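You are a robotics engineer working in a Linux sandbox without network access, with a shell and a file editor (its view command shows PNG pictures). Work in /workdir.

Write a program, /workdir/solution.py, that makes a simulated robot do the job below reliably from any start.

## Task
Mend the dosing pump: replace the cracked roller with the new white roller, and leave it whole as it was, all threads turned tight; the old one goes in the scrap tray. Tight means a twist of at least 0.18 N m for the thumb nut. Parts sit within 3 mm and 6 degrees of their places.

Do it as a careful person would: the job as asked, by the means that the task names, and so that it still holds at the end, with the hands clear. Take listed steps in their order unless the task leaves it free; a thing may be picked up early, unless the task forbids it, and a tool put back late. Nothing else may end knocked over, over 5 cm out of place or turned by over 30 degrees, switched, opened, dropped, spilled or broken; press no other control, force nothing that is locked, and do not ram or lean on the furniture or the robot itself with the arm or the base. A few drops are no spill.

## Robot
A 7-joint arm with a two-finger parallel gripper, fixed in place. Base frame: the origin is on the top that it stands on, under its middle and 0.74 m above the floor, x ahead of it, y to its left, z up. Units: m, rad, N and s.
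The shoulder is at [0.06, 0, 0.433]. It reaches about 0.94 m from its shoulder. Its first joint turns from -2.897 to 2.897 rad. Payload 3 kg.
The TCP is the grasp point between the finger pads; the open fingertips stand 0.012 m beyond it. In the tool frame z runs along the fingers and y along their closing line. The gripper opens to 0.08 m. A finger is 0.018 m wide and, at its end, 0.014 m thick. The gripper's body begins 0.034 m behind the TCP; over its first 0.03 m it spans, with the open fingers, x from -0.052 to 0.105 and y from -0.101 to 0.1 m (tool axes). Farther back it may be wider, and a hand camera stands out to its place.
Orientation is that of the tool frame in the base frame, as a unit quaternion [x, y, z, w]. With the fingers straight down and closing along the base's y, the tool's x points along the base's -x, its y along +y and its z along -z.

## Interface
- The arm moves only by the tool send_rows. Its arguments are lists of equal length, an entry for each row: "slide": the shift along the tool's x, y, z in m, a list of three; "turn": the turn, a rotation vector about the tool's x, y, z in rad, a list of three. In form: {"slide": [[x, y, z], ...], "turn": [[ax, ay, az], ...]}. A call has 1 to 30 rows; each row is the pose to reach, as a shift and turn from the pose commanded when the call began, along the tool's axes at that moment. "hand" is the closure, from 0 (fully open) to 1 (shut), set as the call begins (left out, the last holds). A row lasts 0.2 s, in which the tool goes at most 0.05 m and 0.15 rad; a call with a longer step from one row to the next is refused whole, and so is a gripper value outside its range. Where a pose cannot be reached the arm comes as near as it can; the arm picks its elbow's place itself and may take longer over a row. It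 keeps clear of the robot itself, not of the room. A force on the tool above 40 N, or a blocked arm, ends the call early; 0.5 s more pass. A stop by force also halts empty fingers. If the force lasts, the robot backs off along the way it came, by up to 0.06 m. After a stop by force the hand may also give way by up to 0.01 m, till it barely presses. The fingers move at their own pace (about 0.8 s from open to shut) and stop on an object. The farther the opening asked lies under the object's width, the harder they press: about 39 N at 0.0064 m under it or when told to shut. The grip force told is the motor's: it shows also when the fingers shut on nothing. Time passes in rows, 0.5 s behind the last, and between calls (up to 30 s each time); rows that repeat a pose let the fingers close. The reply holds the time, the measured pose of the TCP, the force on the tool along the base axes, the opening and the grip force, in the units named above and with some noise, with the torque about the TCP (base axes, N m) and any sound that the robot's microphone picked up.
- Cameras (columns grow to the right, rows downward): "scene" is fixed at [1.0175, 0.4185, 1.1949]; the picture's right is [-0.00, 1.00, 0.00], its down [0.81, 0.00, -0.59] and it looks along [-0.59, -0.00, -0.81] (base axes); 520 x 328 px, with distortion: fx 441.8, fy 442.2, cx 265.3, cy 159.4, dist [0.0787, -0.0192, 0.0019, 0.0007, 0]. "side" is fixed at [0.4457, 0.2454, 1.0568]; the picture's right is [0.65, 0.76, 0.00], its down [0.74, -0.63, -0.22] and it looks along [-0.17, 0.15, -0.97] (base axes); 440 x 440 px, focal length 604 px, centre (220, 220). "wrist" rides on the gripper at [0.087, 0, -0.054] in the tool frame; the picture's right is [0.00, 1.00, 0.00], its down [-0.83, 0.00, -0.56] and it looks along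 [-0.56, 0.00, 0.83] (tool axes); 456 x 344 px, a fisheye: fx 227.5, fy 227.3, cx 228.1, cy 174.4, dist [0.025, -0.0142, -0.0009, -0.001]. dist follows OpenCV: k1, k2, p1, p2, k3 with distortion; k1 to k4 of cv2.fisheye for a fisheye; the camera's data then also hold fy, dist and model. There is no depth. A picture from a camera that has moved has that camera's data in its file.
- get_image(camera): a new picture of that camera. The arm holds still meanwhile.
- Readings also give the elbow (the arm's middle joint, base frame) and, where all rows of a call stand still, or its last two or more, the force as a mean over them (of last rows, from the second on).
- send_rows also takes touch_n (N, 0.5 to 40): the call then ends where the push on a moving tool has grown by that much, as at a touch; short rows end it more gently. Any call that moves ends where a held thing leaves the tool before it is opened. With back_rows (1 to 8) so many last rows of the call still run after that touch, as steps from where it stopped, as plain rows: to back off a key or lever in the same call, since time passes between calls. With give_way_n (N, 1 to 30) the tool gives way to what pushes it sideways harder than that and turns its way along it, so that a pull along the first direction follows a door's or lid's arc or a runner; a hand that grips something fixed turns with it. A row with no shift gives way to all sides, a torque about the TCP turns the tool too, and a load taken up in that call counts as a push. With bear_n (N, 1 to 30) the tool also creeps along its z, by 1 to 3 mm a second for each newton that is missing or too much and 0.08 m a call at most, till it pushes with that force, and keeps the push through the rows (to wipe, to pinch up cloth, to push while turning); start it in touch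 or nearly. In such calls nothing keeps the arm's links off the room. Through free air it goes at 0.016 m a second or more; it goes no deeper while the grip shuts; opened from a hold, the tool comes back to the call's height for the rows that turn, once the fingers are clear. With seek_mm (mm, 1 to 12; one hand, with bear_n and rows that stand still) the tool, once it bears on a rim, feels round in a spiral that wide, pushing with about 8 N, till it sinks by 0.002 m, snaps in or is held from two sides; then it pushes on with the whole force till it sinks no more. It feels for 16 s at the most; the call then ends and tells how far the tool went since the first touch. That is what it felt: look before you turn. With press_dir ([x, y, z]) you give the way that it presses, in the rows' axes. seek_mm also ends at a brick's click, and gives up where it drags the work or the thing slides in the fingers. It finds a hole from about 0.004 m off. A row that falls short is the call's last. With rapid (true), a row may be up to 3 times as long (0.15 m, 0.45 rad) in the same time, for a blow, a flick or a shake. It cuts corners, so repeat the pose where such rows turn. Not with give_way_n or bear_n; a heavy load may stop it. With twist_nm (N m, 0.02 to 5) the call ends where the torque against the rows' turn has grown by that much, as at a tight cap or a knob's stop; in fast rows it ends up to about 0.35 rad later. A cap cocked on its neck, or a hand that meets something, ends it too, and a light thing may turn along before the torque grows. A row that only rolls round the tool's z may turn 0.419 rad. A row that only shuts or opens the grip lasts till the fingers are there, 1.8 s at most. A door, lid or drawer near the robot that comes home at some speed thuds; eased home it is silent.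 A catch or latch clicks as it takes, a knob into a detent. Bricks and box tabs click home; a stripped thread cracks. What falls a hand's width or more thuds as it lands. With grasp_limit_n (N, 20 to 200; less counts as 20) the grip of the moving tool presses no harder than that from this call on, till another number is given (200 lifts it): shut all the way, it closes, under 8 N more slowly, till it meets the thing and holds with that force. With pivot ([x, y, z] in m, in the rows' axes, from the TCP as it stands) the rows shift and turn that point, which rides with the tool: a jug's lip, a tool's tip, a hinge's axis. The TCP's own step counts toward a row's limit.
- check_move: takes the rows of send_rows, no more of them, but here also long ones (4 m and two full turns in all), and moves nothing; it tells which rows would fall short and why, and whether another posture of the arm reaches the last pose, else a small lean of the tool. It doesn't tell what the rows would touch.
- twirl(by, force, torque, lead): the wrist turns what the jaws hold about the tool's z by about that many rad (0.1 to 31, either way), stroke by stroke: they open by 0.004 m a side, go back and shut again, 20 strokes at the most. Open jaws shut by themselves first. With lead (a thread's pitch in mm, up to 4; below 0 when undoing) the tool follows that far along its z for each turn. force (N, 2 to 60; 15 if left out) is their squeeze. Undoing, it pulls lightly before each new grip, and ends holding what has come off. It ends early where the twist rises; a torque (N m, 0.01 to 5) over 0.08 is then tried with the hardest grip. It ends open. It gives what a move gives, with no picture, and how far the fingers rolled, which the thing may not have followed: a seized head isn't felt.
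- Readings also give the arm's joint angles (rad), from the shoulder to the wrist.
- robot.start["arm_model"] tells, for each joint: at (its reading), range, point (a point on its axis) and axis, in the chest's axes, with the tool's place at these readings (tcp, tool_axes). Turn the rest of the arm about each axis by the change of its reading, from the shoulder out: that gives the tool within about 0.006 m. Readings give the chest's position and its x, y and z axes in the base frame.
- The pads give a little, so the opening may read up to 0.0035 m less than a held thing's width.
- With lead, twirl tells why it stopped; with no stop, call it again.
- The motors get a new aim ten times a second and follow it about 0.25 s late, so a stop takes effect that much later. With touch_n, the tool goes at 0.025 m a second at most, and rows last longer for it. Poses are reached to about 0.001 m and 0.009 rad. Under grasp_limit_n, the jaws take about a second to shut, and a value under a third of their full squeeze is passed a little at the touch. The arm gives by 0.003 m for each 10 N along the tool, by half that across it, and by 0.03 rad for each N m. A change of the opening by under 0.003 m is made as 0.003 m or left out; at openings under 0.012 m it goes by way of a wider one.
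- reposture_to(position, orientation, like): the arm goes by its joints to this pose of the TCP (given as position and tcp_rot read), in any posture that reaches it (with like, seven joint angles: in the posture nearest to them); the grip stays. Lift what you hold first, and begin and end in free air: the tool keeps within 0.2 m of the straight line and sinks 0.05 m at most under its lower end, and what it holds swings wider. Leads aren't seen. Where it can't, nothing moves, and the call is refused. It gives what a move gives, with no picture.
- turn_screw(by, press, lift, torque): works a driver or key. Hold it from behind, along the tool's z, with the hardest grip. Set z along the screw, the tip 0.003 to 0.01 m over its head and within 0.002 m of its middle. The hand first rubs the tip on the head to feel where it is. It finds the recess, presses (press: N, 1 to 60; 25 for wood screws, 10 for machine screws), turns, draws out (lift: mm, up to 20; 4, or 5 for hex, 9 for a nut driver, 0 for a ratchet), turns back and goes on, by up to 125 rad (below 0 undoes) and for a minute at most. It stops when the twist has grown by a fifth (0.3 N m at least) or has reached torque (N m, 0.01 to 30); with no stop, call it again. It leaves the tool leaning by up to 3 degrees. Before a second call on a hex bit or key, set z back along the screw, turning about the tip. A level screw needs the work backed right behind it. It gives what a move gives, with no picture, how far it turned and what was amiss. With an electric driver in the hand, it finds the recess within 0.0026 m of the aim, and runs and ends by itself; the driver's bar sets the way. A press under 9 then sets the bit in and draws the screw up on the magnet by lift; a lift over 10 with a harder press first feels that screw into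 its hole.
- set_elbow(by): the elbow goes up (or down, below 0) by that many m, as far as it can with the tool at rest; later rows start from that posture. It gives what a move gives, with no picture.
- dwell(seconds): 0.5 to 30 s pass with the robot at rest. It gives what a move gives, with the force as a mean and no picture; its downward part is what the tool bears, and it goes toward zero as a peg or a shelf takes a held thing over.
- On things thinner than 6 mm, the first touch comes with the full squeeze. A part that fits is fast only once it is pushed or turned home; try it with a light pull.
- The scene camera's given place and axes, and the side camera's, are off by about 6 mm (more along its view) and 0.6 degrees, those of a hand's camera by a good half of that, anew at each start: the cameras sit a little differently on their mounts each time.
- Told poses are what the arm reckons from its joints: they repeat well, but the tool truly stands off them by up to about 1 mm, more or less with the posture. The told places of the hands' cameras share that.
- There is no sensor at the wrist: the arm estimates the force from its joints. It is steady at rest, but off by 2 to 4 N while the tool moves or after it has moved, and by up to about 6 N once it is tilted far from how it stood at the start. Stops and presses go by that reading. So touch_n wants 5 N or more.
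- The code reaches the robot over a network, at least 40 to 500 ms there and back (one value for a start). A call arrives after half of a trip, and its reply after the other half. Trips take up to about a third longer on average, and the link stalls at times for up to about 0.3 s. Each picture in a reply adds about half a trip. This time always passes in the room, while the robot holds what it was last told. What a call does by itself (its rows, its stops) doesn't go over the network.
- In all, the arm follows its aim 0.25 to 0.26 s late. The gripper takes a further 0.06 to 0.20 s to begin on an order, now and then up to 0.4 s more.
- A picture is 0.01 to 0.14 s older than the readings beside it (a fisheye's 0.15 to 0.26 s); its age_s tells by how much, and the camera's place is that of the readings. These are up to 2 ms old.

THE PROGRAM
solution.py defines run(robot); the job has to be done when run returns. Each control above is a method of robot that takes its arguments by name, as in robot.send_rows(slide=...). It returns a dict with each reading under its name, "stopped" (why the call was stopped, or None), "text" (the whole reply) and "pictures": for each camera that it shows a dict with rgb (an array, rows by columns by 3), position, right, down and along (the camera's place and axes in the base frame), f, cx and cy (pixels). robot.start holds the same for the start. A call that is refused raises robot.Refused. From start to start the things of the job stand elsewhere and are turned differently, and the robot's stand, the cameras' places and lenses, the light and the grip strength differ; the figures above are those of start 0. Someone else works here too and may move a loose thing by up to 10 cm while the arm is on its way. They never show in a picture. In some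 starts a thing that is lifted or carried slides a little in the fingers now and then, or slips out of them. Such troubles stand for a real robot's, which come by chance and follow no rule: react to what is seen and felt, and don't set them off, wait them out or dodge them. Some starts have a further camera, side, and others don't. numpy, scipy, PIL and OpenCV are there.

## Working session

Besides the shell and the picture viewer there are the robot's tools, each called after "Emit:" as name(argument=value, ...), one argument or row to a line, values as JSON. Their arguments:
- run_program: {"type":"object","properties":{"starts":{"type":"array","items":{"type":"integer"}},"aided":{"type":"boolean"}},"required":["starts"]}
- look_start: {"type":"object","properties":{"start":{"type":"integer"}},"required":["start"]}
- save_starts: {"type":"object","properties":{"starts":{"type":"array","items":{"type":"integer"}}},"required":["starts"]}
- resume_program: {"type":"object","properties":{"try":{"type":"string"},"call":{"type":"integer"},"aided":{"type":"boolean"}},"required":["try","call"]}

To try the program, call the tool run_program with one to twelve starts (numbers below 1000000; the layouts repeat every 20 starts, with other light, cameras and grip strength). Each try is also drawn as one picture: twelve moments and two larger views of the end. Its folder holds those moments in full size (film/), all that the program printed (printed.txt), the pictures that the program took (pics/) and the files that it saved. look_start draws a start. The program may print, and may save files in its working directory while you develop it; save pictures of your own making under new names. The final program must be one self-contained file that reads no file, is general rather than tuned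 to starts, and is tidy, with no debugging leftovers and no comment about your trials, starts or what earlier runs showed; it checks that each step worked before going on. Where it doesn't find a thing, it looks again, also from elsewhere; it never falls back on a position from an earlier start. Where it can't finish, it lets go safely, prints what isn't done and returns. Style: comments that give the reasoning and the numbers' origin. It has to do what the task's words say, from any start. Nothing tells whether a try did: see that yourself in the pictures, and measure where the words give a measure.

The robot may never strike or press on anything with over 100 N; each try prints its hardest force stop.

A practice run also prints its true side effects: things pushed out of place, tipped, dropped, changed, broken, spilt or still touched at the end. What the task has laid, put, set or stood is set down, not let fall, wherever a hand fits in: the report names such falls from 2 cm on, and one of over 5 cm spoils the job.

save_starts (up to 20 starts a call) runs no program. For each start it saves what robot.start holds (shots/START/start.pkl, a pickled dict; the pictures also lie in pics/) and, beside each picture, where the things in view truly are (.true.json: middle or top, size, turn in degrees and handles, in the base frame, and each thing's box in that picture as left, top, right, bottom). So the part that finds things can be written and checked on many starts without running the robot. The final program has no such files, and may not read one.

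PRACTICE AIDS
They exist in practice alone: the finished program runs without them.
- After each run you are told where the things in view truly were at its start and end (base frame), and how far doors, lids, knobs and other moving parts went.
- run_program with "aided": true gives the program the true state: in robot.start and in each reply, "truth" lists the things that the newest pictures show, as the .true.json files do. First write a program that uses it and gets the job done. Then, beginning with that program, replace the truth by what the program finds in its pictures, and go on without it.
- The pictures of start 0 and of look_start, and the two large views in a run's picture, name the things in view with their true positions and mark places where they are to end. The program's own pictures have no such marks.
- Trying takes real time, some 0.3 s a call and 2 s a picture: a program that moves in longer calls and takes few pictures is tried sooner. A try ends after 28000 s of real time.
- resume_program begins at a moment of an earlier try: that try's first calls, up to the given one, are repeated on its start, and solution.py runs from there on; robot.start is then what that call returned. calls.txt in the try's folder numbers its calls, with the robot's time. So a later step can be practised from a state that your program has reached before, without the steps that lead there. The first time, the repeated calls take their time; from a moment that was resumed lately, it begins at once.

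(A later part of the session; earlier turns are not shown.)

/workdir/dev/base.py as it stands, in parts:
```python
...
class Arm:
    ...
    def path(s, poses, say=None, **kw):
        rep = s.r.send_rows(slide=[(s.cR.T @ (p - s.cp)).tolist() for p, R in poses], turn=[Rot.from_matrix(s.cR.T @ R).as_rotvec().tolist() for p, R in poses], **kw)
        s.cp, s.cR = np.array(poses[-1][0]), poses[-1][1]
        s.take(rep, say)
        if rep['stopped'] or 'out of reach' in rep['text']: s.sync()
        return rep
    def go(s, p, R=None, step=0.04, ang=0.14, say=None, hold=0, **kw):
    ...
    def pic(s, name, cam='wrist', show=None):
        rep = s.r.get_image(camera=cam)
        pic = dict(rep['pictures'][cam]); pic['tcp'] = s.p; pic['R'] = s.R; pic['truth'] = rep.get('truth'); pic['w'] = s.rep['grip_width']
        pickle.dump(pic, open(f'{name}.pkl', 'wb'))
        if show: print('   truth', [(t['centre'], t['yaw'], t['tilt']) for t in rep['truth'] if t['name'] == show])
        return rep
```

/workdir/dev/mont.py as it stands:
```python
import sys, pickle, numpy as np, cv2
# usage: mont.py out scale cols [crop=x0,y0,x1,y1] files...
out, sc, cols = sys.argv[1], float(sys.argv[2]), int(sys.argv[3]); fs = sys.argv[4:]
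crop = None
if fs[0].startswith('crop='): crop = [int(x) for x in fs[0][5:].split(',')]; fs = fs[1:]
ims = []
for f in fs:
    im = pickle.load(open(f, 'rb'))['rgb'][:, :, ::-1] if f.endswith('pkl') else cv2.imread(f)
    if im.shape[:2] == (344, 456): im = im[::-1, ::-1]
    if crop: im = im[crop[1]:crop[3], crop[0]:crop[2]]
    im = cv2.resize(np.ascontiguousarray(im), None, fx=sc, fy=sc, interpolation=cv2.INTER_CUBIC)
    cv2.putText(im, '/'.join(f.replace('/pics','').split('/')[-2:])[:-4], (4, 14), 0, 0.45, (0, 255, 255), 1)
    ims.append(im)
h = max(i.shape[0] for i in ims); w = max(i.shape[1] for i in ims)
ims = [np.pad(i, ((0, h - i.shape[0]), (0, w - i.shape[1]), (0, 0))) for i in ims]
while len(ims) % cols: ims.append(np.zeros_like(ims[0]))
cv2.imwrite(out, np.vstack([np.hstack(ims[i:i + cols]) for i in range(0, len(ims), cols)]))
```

Emit:
resume_program(
  try="005_start0",
  call=268,
  aided=true,
)

```text
start 0: the program ran to its end; ended at 687 s after 223 calls; force stops 0; side effects: none; picture: runs/006_start0/film.png
truly, at the start (base frame, m): white roller middle [0.156, 0.438, 0.073], turned 45.0 degrees; white roller middle [0.167, 0.398, 0.073], turned 45.0 degrees; white roller middle [0.24, 0.587, 0.013], turned 134.0 degrees; roller spider middle [0.169, 0.425, 0.095], turned 45.0 degrees; pump cover middle [0.173, 0.421, 0.098], turned 45.0 degrees; thumb nut middle [0.127, 0.374, 0.119], turned 45.0 degrees; thumb nut middle [0.22, 0.467, 0.119], turned 45.0 degrees; cracked roller middle [0.197, 0.427, 0.073], turned 45.0 degrees; scrap tray top [0.427, 0.557, 0.004], turned -102.0 degrees
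truly, at the end (base frame, m): white roller middle [0.156, 0.438, 0.073], turned 45.0 degrees; white roller middle [0.167, 0.398, 0.073], turned 45.0 degrees; white roller middle [0.197, 0.426, 0.073], turned -156.0 degrees; roller spider middle [0.211, 0.279, 0.009], turned 45.0 degrees; pump cover middle [0.173, 0.42, 0.098], turned 45.0 degrees; thumb nut middle [0.127, 0.374, 0.119], turned -24.0 degrees; thumb nut middle [0.22, 0.467, 0.119], turned 121.0 degrees; cracked roller middle [0.428, 0.557, 0.017], turned -26.0 degrees; scrap tray top [0.427, 0.557, 0.004], turned -102.0 degrees; pump leaflet middle [-0.027, 0.507, 0.133], turned 43.0 degrees; scrap tray middle [0.427, 0.557, 0.011], turned -102.0 degrees
-0.21] er=[ 6. -1. 16.] psi=72.9 F=[1.1, 1.1, 0.0] T=[-0.15, 0.16, 0.56] w=0.0259 g=39.0 
tight: t=549.9 z=0.1259 e=[ 0.09  0.6  -0.21] er=[ 4. -2.  9.] psi=66.7 F=[0.9, -0.1, -0.4] T=[0.04, -0.15, 0.17] w=0.0262 g=39.2 
tight: t=550.7 z=0.1258 e=[ 0.09  0.5  -0.31] er=[ 4. -2.  9.] psi=61.0 F=[0.9, -0.7, 0.0] T=[0.12, -0.26, 0.27] w=0.0262 g=38.8 
   truth [([0.266, 0.329, 0.008], 58.0, 0), ([0.22, 0.467, 0.119], 121.0, 0)]
down: t=557.2 z=0.0154 e=[ 0.54  0.19 -0.1 ] er=[ 2. -1. -0.] psi=135.0 F=[0.8, -0.8, 0.2] T=[0.1, -0.04, -0.08] w=0.0364 g=0.1 
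shut: t=558.4 z=0.0156 e=[0.34 0.09 0.1 ] er=[ 2. -1. -0.] psi=135.0 F=[0.8, -0.8, 0.2] T=[0.09, -0.08, -0.08] w=0.0259 g=39.1 
over: t=563.5 z=0.1455 e=[ 0.13  0.64 -0.5 ] er=[-1. -2. -5.] psi=-150.8 F=[1.0, -0.1, -0.3] T=[-0.05, -0.01, 0.0] w=0.0259 g=38.5 
on: t=565.7 z=0.1408 e=[-0.37  0.54 15.8 ] er=[-2. -1. -5.] psi=-150.8 F=[1.9, -0.7, -0.2] T=[0.12, 0.07, -0.18] w=0.0259 g=38.6 stopped in row 8: the force on the tool changed by as much as was asked; the commanded pose now lies on the row's line, as far along as the tool got
   truth [([0.127, 0.375, 0.133], 133.0, 0), ([0.22, 0.467, 0.119], 121.0, 0)]
turn: t=568.3 z=0.1403 e=[ 0.53 -0.16 -0.09] er=[ 3.  2. -2.] psi=60.4 F=[0.6, 1.1, -1.0] T=[-0.12, 0.03, -0.02] w=0.0259 g=38.5 
turn: t=575.1 z=0.1401 e=[-0.17 -0.56  0.13] er=[ 4.  0. -0.] psi=60.5 F=[0.2, 0.6, -0.2] T=[-0.14, 0.28, -0.09] w=0.0255 g=39.1 
pull 1: t=576.5 z=0.1401 e=[-0.17 -0.56 -2.87] er=[ 4.  0. -0.] psi=60.5 F=[0.6, 2.5, -9.4] T=[-0.1, 0.25, -0.13] w=0.0255 g=39.0 
turn: t=650.9 z=0.1358 e=[-0.37 -0.86  0.38] er=[-2. -1. -2.] psi=60.4 F=[-1.8, -2.6, 0.2] T=[-0.11, 0.0, -0.05] w=0.0255 g=39.6 
turn: t=657.9 z=0.1352 e=[-0.37 -0.46  0.19] er=[-0. -0. -2.] psi=60.4 F=[0.1, -2.7, -0.8] T=[0.13, -0.08, -0.29] w=0.0255 g=39.1 
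   truth [([0.127, 0.374, 0.12], -160.0, 0), ([0.22, 0.467, 0.119], 121.0, 0)]
twirl: t=668.8 z=0.1347 e=[ 0.23 -0.66 -0.31] er=[    9.     0. -1491.] psi=124.1 F=[0.5, -0.3, -0.1] T=[-0.07, 0.11, 0.07] w=0.0409 g=0.1 fingers rolled: 1.501 | strokes: 2
twirl: t=676.7 z=0.1344 e=[-0.7  0.  -0.3] er=[   10.    11. -1505.] psi=37.8 F=[-0.1, -0.5, 0.4] T=[0.0, -0.08, -0.17] w=0.0409 g=0.1 fingers rolled: 1.501 | strokes: 2
twirl: t=684.5 z=0.1341 e=[ 0.   0.9 -0.3] er=[    2.    10. -1496.] psi=-47.9 F=[0.7, -0.4, 0.4] T=[-0.04, 0.07, -0.02] w=0.0403 g=0.2 fingers rolled: 1.501 | strokes: 2
   truth [([0.127, 0.374, 0.119], -24.0, 0), ([0.22, 0.467, 0.119], 121.0, 0)]
```

```bash
cd /workdir; R=runs/006_start0; head -2 $R/printed.txt; sed -n 3,24p $R/printed.txt | cut -c1-150;  sed -n 25,56p $R/printed.txt | sed 's/t=.*er=/er=/' | cut -c1-110; python dev/mont.py v/m2.png 1.8 4 crop=108,10,348,250 $R/{k1,k2,k3,p0,p1,w0,w2,w3,w4,c6,on0,on1}.pkl; grep -c . $R/calls.txt; grep get_image $R/calls.txt | tail -8 | tr '\n' ';'
```

```text
{'stopped': None, 'text': "would fall short: row 3 (row 3: the arm would meet the robot's body; short by 0.046 m and 0.0 rad; no clear posture reaches the last pose from here; it does with the tool turned by [-0.262, 0.0, 0.0] rad about the base axes)", 'would fall short': "row 3 (row 3: the arm would meet the robot's body; short by 0.046 m and 0.0 rad; no clear posture reaches the last pose from here; it does with the tool turned by [-0.262, 0.0, 0.0] rad about the base axes)", 'pictures': {}}
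{'stopped': None, 'text': 'every row is in reach', 'every row is in reach': '', 'pictures': {}}
down: t=356.6 z=0.0862 e=[ 0.98 -0.44  0.2 ] er=[ 0. -2. -5.] psi=-155.3 F=[0.9, -0.1, 0.1] T=[-0.04, 0.09, -0.09] w=0.0301 g=0.1 
shut: t=357.7 z=0.0862 e=[ 0.88 -0.54  0.2 ] er=[  0. -10.  -5.] psi=-155.3 F=[1.1, 0.7, -0.4] T=[0.01, 0.16, -0.08] w=0.0189 g=39.2 
up: t=360.7 z=0.1299 e=[ 0.28 -0.64 -0.1 ] er=[  0. -10.  -5.] psi=-155.3 F=[0.9, -0.2, -1.2] T=[-0.2, 0.02, -0.15] w=0.0189 g=39.0 
   truth [([0.196, 0.426, 0.117], 45.0, 0)]
set: t=369.2 z=0.03 e=[ 1.7 -0.9 10. ] er=[ 1. -3. -9.] psi=134.5 F=[0.5, -1.1, 0.9] T=[0.02, 0.09, -0.15] w=0.0189 g=39.1 stopped in row 13: the forc
   truth [([0.428, 0.557, 0.017], -26.0, 0)]
down: t=385.9 z=0.0249 e=[-1.1 -1.5 -1.1] er=[ 0. -4.  1.] psi=135.1 F=[0.8, -0.4, -0.1] T=[-0.05, 0.3, -0.03] w=0.036 g=0.0 
shut: t=387.2 z=0.0251 e=[-1.  -1.5 -0.9] er=[ 0. -4.  1.] psi=135.1 F=[0.8, -0.3, 0.1] T=[-0.06, 0.31, -0.02] w=0.0192 g=39.0 
over: t=392.3 z=0.126 e=[-0.12 -1.84 -1.  ] er=[-4. -1.  1.] psi=-154.9 F=[0.0, -0.2, -0.8] T=[0.25, 0.24, -0.06] w=0.0192 g=39.1 
   truth [([0.156, 0.438, 0.073], 45.0, 0), ([0.167, 0.398, 0.073], 45.0, 0), ([0.196, 0.425, 0.114], -156.0, 0)]
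in: t=397.7 z=0.0853 e=[ 0.48 -0.24  2.3 ] er=[ 1. -4.  1.] psi=-154.9 F=[1.0, 0.1, -0.3] T=[0.12, 0.1, -0.01] w=0.0192 g=39.0 stopped in row 22: the 
   truth [([0.156, 0.438, 0.073], 45.0, 0), ([0.167, 0.398, 0.073], 45.0, 0), ([0.196, 0.426, 0.073], -156.0, 0)]
   truth [([0.156, 0.438, 0.073], 45.0, 0), ([0.167, 0.398, 0.073], 45.0, 0), ([0.197, 0.426, 0.073], -156.0, 0)]
down: t=407.3 z=0.0585 e=[-0.32 -0.48  0.  ] er=[0. 0. 1.] psi=135.1 F=[-0.1, -0.9, -0.7] T=[0.19, 0.03, -0.11] w=0.0441 g=0.0 
shut: t=408.5 z=0.0585 e=[-0.32 -0.48  0.  ] er=[ 2. -1.  1.] psi=135.1 F=[0.2, -0.4, -0.4] T=[0.02, -0.05, -0.05] w=0.029 g=38.8 
over: t=414.8 z=0.1519 e=[-0.14 -1.33 -0.1 ] er=[ 0.  0. -0.] psi=135.0 F=[-0.3, -0.5, -0.8] T=[0.06, -0.12, 0.02] w=0.029 g=39.1 
   truth [([0.173, 0.42, 0.123], 45.0, 0)]
in: t=418.6 z=0.1271 e=[ 0.06 -1.13  3.1 ] er=[ 2. -1. -0.] psi=135.0 F=[1.1, 0.6, 0.4] T=[0.02, -0.08, -0.01] w=0.029 g=38.8 stopped in row 14: the f
   truth [([0.173, 0.42, 0.098], 45.0, 0)]
down: t=423.7 z=0.0148 e=[-0.32 -0.46 -0.7 ] er=[-2.  1.  1.] psi=135.1 F=[0.6, -0.6, -0.8] T=[0.01, 0.03, -0.15] w=0.036 g=0.1 
shut: t=424.9 z=0.0148 e=[-0.62 -0.66 -0.7 ] er=[-2.  1.  1.] psi=135.1 F=[0.8, -0.4, -0.8] T=[-0.04, 0.05, -0.12] w=0.0259 g=39.2 
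over: t=430.1 z=0.1453 e=[-0.01  0.2  -0.7 ] er=[-3.  3.  5.] psi=-150.2 F=[0.9, -0.5, -0.8] T=[0.08, 0.03, -0.06] w=0.0259 g=39.1 
on: er=[-3.  3.  5.] psi=-150.2 F=[1.1, -0.8, -1.0] T=[-0.05, 0.15, 0.05] w=0.0259 g=39.5 stopped in row 15: t
   truth [([0.266, 0.329, 0.008], 58.0, 0), ([0.22, 0.467, 0.125], 133.0, 0)]
turn: er=[ 4.  0. -5.] psi=60.3 F=[2.2, 0.0, -1.0] T=[0.01, 0.3, -0.03] w=0.0259 g=39.4 
turn: er=[-2. -1. -7.] psi=60.1 F=[-0.4, -4.0, -0.5] T=[-0.2, -0.06, -0.13] w=0.0259 g=38.6 
pull 1: er=[-4. -0. -2.] psi=60.4 F=[0.4, -3.0, -5.6] T=[-0.16, -0.09, -0.15] w=0.0259 g=38.9 
turn: er=[-1.  2. -2.] psi=60.4 F=[0.4, -5.7, 1.0] T=[0.1, 0.18, -0.17] w=0.0259 g=38.9 
turn: er=[-1. -3. -9.] psi=60.0 F=[0.4, -4.3, 0.7] T=[0.01, 0.12, 0.07] w=0.0259 g=39.3 
   truth [([0.266, 0.329, 0.008], 58.0, 0), ([0.22, 0.467, 0.119], -162.0, 0)]
tight: er=[-2. -2.  0.] psi=-156.2 F=[1.7, -1.4, -1.6] T=[-0.2, -0.04, -0.21] w=0.0259 g=38.8 
tight: er=[-4. -1. -1.] psi=-162.1 F=[0.3, -0.2, -1.2] T=[-0.11, 0.17, -0.14] w=0.0259 g=38.6 
tight: er=[-2. -2. -0.] psi=-167.7 F=[1.2, -1.6, 0.5] T=[-0.03, 0.02, -0.23] w=0.0259 g=39.0 
tight: er=[ 0.  0. -2.] psi=-173.6 F=[-0.6, 0.4, -0.4] T=[0.02, 0.08, -0.11] w=0.0259 g=38.7 
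tight: er=[-2. -0. -5.] psi=-179.4 F=[-0.4, -4.8, 1.4] T=[0.08, -0.15, -0.14] w=0.0259 g=39.7 
tight: er=[0. 0. 3.] psi=175.3 F=[-0.5, -3.7, 0.6] T=[0.18, -0.04, 0.04] w=0.0259 g=38.8 
tight: er=[ 2. -2.  3.] psi=169.6 F=[-0.6, -3.2, 0.3] T=[0.16, -0.13, -0.03] w=0.0259 g=39.0 
tight: er=[ 1. -4.  0.] psi=163.7 F=[0.5, -3.8, 1.2] T=[0.02, 0.19, -0.04] w=0.0259 g=38.7 
tight: er=[ 2. -0.  3.] psi=158.1 F=[0.1, -3.8, 2.5] T=[-0.31, 0.21, 0.01] w=0.0259 g=38.8 
tight: er=[-0. -2.  5.] psi=152.5 F=[1.5, -1.8, -0.4] T=[0.15, -0.06, 0.13] w=0.0259 g=38.9 
tight: er=[-1. -2.  5.] psi=146.8 F=[2.3, -3.5, -0.2] T=[0.27, 0.02, 0.21] w=0.0259 g=38.7 
tight: er=[-1. -2. 13.] psi=141.5 F=[2.0, -2.5, 1.5] T=[0.03, 0.19, 0.22] w=0.0259 g=39.0 
tight: er=[-3. -1. 12.] psi=135.7 F=[0.5, -3.0, 2.5] T=[-0.08, 0.24, 0.32] w=0.0259 g=38.6 
tight: er=[ 2. -1. 12.] psi=129.9 F=[-0.8, -0.5, -0.9] T=[0.01, -0.02, 0.28] w=0.0262 g=39.2 
tight: er=[1. 2. 9.] psi=124.1 F=[-0.7, -0.4, -0.9] T=[-0.03, 0.0, 0.18] w=0.0262 g=39.1 
tight: er=[3. 1. 3.] psi=118.0 F=[1.3, 0.5, -1.2] T=[-0.17, 0.43, 0.13] w=0.0262 g=39.1 
tight: er=[ 3.  1. -6.] psi=111.8 F=[2.1, -1.4, -0.9] T=[0.04, 0.03, -0.13] w=0.0259 g=38.7 
tight: er=[3. 0. 8.] psi=106.8 F=[1.5, -0.5, -0.3] T=[0.13, 0.29, 0.22] w=0.0259 g=39.2 
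tight: er=[ 3.  0. 14.] psi=101.4 F=[1.3, -0.6, -1.7] T=[-0.07, -0.08, 0.39] w=0.0262 g=39.1 
tight: er=[3. 0. 5.] psi=95.2 F=[0.9, -0.2, -0.4] T=[0.09, -0.28, 0.06] w=0.0262 g=39.3 
tight: er=[ 3. -0.  6.] psi=89.5 F=[1.7, -0.4, 0.4] T=[0.01, 0.41, 0.15] w=0.0262 g=38.7 
tight: er=[ 3. -0. -1.] psi=83.4 F=[0.4, 0.7, 0.3] T=[-0.15, 0.3, 0.14] w=0.0262 g=38.7 
tight: er=[ 6. -1.  5.] psi=78.0 F=[2.4, 1.6, -0.4] T=[-0.03, 0.39, 0.01] w=0.0259 g=39.4 
tight: er=[ 6. -1. 16.] psi=72.9 F=[1.1, 1.1, 0.0] T=[-0.15, 0.16, 0.56] w=0.0259 g=39.0 
491
318 414.9 s get_image;322 420.7 s get_image;330 433.9 s get_image;389 529.8 s get_image;416 550.8 s get_image;426 565.9 s get_image;485 662.0 s get_image;489 684.6 s get_image;
```

View /workdir/v/m2.png

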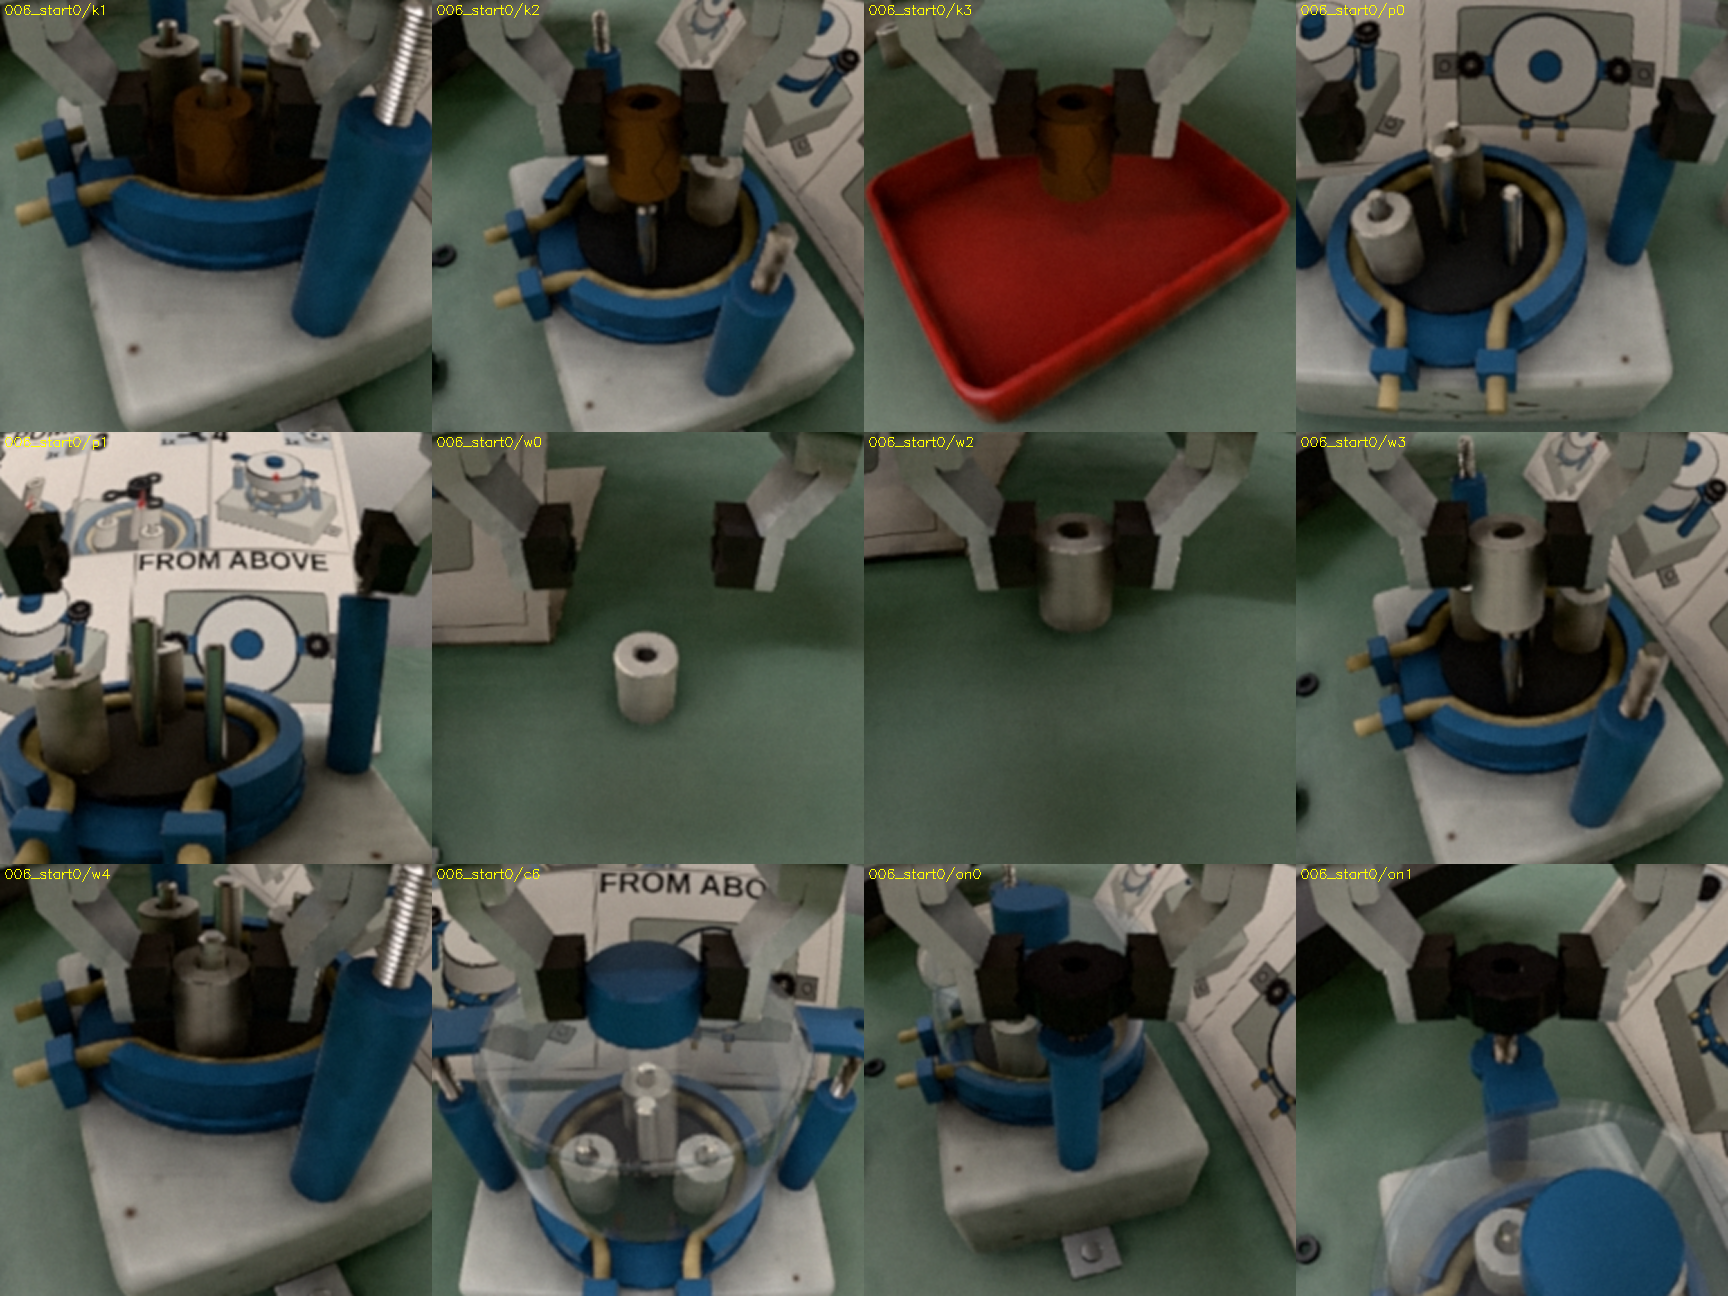

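```bash
cd /workdir; cat dev/base.py > solution.py; cat >> solution.py <<'EOF'

def run(robot):
    a = Arm(robot)
    c = robot.start['pictures']['scene']
    P = c['position'] + 0.36 * c['along'] + 0.085 * c['down']
    a.go(a.cp + [0, 0, 0.1])
    a.go([0.45, 0.4, 0.45], hand=0.55)
    zt = c['down']; 
    R0 = np.column_stack([c['along'], np.cross(zt, c['along']), zt]); R0 = Rot.from_matrix(R0).as_matrix()
    for i, ang in enumerate((0, -90, -180, -270)):
        R = R0 @ Rot.from_euler('z', ang, degrees=True).as_matrix()
        a.go(P, R, say='pose'); a.pic(f'h{i}', 'scene')
EOF
cat > dev/cam.py <<'EOF'
import numpy as np, cv2, pickle
def load(f): return pickle.load(open(f, 'rb'))
def project(c, P):
    Q = (np.atleast_2d(P) - c['position']) @ np.array([c['right'], c['down'], c['along']]).T
    K = np.array([[c['f'], 0, c['cx']], [0, c.get('fy', c['f']), c['cy']], [0, 0, 1]])
    if c.get('model') == 'fisheye':
        return cv2.fisheye.projectPoints(Q[:, None], np.zeros(3), np.zeros(3), K, np.array(c['dist']))[0][:, 0]
    return cv2.projectPoints(Q, np.zeros(3), np.zeros(3), K, np.array(c.get('dist', [0.] * 5)))[0][:, 0]
EOF
```

```text
(no output)
```

Emit:
run_program(
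  starts=[2],
  aided=true,
)

```text
start 2: the program ran to its end; ended at 20 s after 10 calls; force stops 0; side effects: none; picture: runs/007_start2/film.png
truly, at the start (base frame, m): white roller middle [0.227, 0.438, 0.073], turned 45.0 degrees; white roller middle [0.238, 0.397, 0.073], turned 45.0 degrees; white roller middle [0.327, 0.552, 0.013], turned -158.0 degrees; roller spider middle [0.24, 0.425, 0.095], turned 45.0 degrees; pump cover middle [0.244, 0.421, 0.098], turned 45.0 degrees; thumb nut middle [0.197, 0.374, 0.119], turned 45.0 degrees; thumb nut middle [0.291, 0.467, 0.119], turned 45.0 degrees; cracked roller middle [0.267, 0.427, 0.073], turned 45.0 degrees; scrap tray top [0.423, 0.377, 0.004], turned 2.0 degrees; pump leaflet middle [0.023, 0.472, 0.133], turned 40.0 degrees; scrap tray middle [0.423, 0.377, 0.011], turned 2.0 degrees
truly, at the end (base frame, m): white roller middle [0.227, 0.438, 0.073], turned 45.0 degrees; white roller middle [0.238, 0.397, 0.073], turned 45.0 degrees; white roller middle [0.327, 0.552, 0.013], turned -158.0 degrees; roller spider middle [0.24, 0.425, 0.095], turned 45.0 degrees; pump cover middle [0.244, 0.421, 0.098], turned 45.0 degrees; thumb nut middle [0.197, 0.374, 0.119], turned 45.0 degrees; thumb nut middle [0.291, 0.467, 0.119], turned 45.0 degrees; cracked roller middle [0.267, 0.427, 0.073], turned 45.0 degrees; scrap tray top [0.423, 0.377, 0.004], turned 2.0 degrees
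pose: t=6.0 z=0.4261 e=[-0.35 -0.   -0.42] er=[-5.  5.  1.] psi=20.7 F=[-1.1, 0.7, -0.5] T=[-0.07, -0.28, -0.19] w=0.0354 g=0.0 
pose: t=10.0 z=0.4257 e=[-0.15 -0.3  -0.82] er=[ 3. -2. -2.] psi=110.4 F=[-0.3, -0.4, -1.5] T=[0.07, -0.26, -0.06] w=0.0354 g=0.0 
pose: t=14.0 z=0.4261 e=[ 0.15 -0.6  -0.42] er=[-5. -4. -1.] psi=-159.3 F=[-1.0, -0.7, -0.5] T=[-0.04, -0.35, -0.02] w=0.0354 g=0.0 
pose: t=18.8 z=0.4269 e=[ 0.15 -1.8   0.38] er=[  3.  -6. -11.] psi=-70.1 F=[-0.2, -0.4, -0.7] T=[-0.01, -0.37, -0.17] w=0.0354 g=0.1
```

```bash
cd /workdir; python - <<'EOF'
import sys,glob; sys.path.insert(0,'dev')
from cam import *
R=sorted(glob.glob('runs/*_start2'))[-1]
ims=[]
for i,ax in ((1,0),(3,0),(0,1),(2,1)):
    c=load(f'{R}/h{i}.pkl')
    s=3
    A,Zz=np.meshgrid(np.arange(-140*s,140*s)/s/1000,np.arange(-190*s,30*s)/s/1000)
    L=np.zeros(A.shape+(3,)); L[...,ax]=A; L[...,2]=Zz
    px=project(c,L.reshape(-1,3)@c['R'].T+c['tcp']).reshape(A.shape+(2,)).astype(np.float32)
    im=cv2.remap(np.ascontiguousarray(c['rgb'][:,:,::-1]),px,None,cv2.INTER_CUBIC)
    o=im.copy()
    for g in range(-140,140,20):
        cv2.line(o,((g+140)*s,0),((g+140)*s,999),(0,0,255),1); cv2.putText(im,str(g),((g+140)*s+2,655),0,0.4,(0,255,255))
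    for g in range(-180,30,20):
        cv2.line(o,(0,(g+190)*s),(999,(g+190)*s),(0,0,255),1); cv2.putText(im,str(g),(0,(g+190)*s-2),0,0.4,(0,255,255))
    ims.append(cv2.addWeighted(im,0.7,o,0.3,0)); print(c['R'].T@(c['position']-c['tcp']))
cv2.imwrite('v/m1.png',np.vstack([np.hstack(ims[:2]),np.hstack(ims[2:])]))
EOF
```

```text
[-0.00124054 -0.36093737 -0.08455036]
[ 0.00430896  0.36061176 -0.08216498]
[-0.35993498 -0.0012863  -0.08754927]
[ 0.36047817  0.00086336 -0.08464108]
```

View /workdir/v/m1.png

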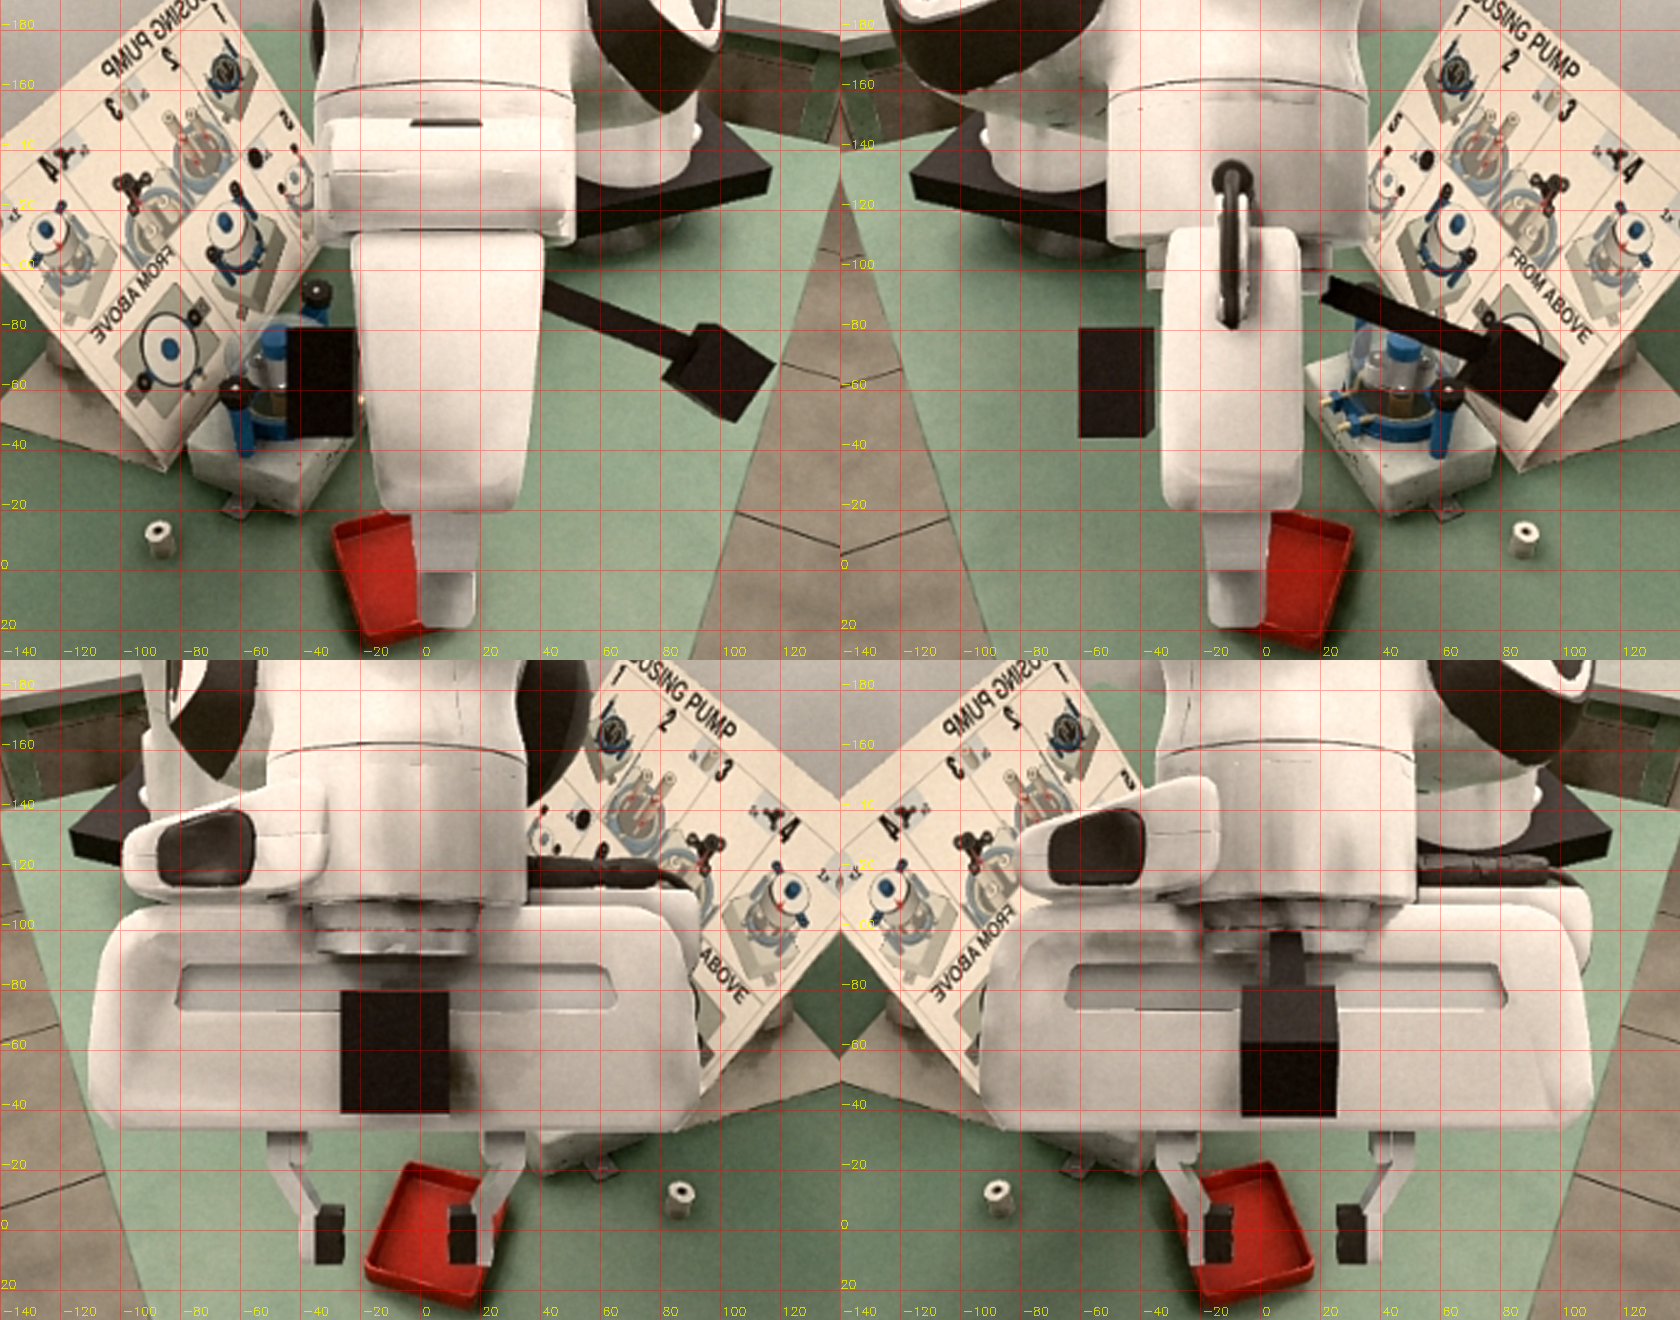

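```bash
cd /workdir
python - <<'EOF'
import json,pickle,numpy as np
from scipy.spatial.transform import Rotation as Rot
np.set_printoptions(precision=3,suppress=True)
for s in range(20):
    d=pickle.load(open(f'shots/{s}/start.pkl','rb'))
    R=Rot.from_quat(d['tcp_rot']).as_matrix(); w=d['pictures']['wrist']
    T=[t for c in ['scene','side','wrist'] for t in json.load(open(f'shots/{s}/pics/000_{c}.true.json'))['things']]
    c=[t for t in T if t['name']=='pump cover'][0]; y=np.radians(c['yaw']); M=np.array([[np.cos(y),np.sin(y)],[-np.sin(y),np.cos(y)]])
    loc=lambda p:M@(np.array(p[:2])-c['centre'][:2])
    r=[t for t in T if t['name']=='white roller' and t['centre'][2]<.03][0]; tr=[t for t in T if t['name']=='scrap tray' and 'top' in t][0]; L=[t for t in T if t['name']=='pump leaflet']
    print(s,R.T@(w['position']-d['position']),R.T@w['along'],w['f'],w['rgb'].shape[:2],'| robot',loc([0,0]),'roller',loc(r['centre']),'tray',loc(tr['top']),'leaf',(loc(L[0]['centre']),L[0]['yaw']-c['yaw']) if L else None)
EOF
```

```text
0 [ 0.086 -0.    -0.054] [-0.563  0.001  0.827] 227.5 (344, 456) | robot [-0.42  -0.175] roller [0.165 0.07 ] tray [ 0.276 -0.083] leaf None
1 [ 0.086 -0.    -0.054] [-0.563 -0.001  0.827] 227.5 (344, 456) | robot [-0.57  -0.175] roller [ 0.068 -0.119] tray [0.206 0.048] leaf (array([-0.023,  0.305]), -3.0)
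2 [ 0.086 -0.    -0.054] [-0.562  0.001  0.828] 227.5 (344, 456) | robot [-0.47  -0.125] roller [0.151 0.034] tray [ 0.095 -0.158] leaf (array([-0.12 ,  0.192]), -5.0)
3 [ 0.086 -0.    -0.054] [-0.562 -0.001  0.827] 227.5 (344, 456) | robot [-0.52  -0.275] roller [0.199 0.059] tray [ 0.231 -0.107] leaf (array([-0.114,  0.235]), 11.0)
4 [ 0.086 -0.001 -0.054] [-0.562 -0.     0.827] 227.5 (344, 456) | robot [-0.42  -0.175] roller [0.037 0.12 ] tray [ 0.344 -0.025] leaf (array([-0.057,  0.312]), -4.0)
5 [ 0.086 -0.    -0.054] [-0.563 -0.     0.826] 227.5 (344, 456) | robot [-0.37  -0.175] roller [0.137 0.071] tray [ 0.177 -0.095] leaf (array([0.042, 0.253]), 8.0)
6 [ 0.086 -0.    -0.054] [-0.561 -0.     0.828] 227.5 (344, 456) | robot [-0.42  -0.175] roller [ 0.128 -0.135] tray [ 0.25  -0.001] leaf (array([-0.047,  0.293]), 11.0)
7 [ 0.086 -0.    -0.054] [-0.564  0.002  0.826] 227.5 (344, 456) | robot [-0.57  -0.124] roller [ 0.154 -0.074] tray [0.279 0.004] leaf (array([-0.064,  0.187]), -7.0)
8 [ 0.085 -0.    -0.054] [-0.561 -0.002  0.828] 227.5 (344, 456) | robot [-0.52  -0.125] roller [0.048 0.093] tray [ 0.285 -0.028] leaf (array([-0.052,  0.276]), -15.0)
9 [ 0.086 -0.    -0.054] [-0.562  0.002  0.827] 227.5 (344, 456) | robot [-0.47  -0.125] roller [0.023 0.095] tray [ 0.324 -0.017] leaf None
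10 [ 0.086 -0.    -0.054] [-0.563 -0.001  0.826] 227.5 (344, 456) | robot [-0.57  -0.125] roller [ 0.109 -0.081] tray [ 0.102 -0.191] leaf None
11 [ 0.086 -0.    -0.054] [-0.562  0.002  0.827] 227.5 (344, 456) | robot [-0.57  -0.225] roller [0.126 0.016] tray [ 0.315 -0.025] leaf (array([0.061, 0.226]), 1.0)
12 [ 0.086 -0.    -0.054] [-0.562 -0.002  0.827] 227.5 (344, 456) | robot [-0.47  -0.175] roller [ 0.153 -0.039] tray [ 0.12  -0.206] leaf None
13 [ 0.085 -0.    -0.054] [-0.562  0.002  0.827] 227.5 (344, 456) | robot [-0.42  -0.225] roller [ 0.208 -0.021] tray [0.317 0.06 ] leaf (array([-0.108,  0.193]), -4.0)
14 [ 0.086 -0.    -0.054] [-0.563  0.001  0.827] 227.5 (344, 456) | robot [-0.52  -0.175] roller [-0.124 -0.066] tray [ 0.262 -0.03 ] leaf None
15 [ 0.086 -0.    -0.054] [-0.562 -0.002  0.827] 227.5 (344, 456) | robot [-0.47  -0.275] roller [-0.018  0.084] tray [ 0.052 -0.152] leaf (array([0.088, 0.217]), -3.0)
16 [ 0.086  0.    -0.054] [-0.562  0.001  0.827] 227.5 (344, 456) | robot [-0.42  -0.225] roller [ 0.218 -0.036] tray [ 0.238 -0.149] leaf None
17 [ 0.086 -0.001 -0.054] [-0.561  0.001  0.828] 227.5 (344, 456) | robot [-0.52  -0.275] roller [-0.15  -0.021] tray [ 0.15  -0.179] leaf None
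18 [ 0.086 -0.001 -0.054] [-0.562 -0.     0.827] 227.5 (344, 456) | robot [-0.47  -0.175] roller [-0.028  0.121] tray [0.181 0.031] leaf None
19 [ 0.086 -0.    -0.054] [-0.562  0.003  0.827] 227.5 (344, 456) | robot [-0.419 -0.125] roller [-0.107  0.083] tray [ 0.214 -0.016] leaf None
```

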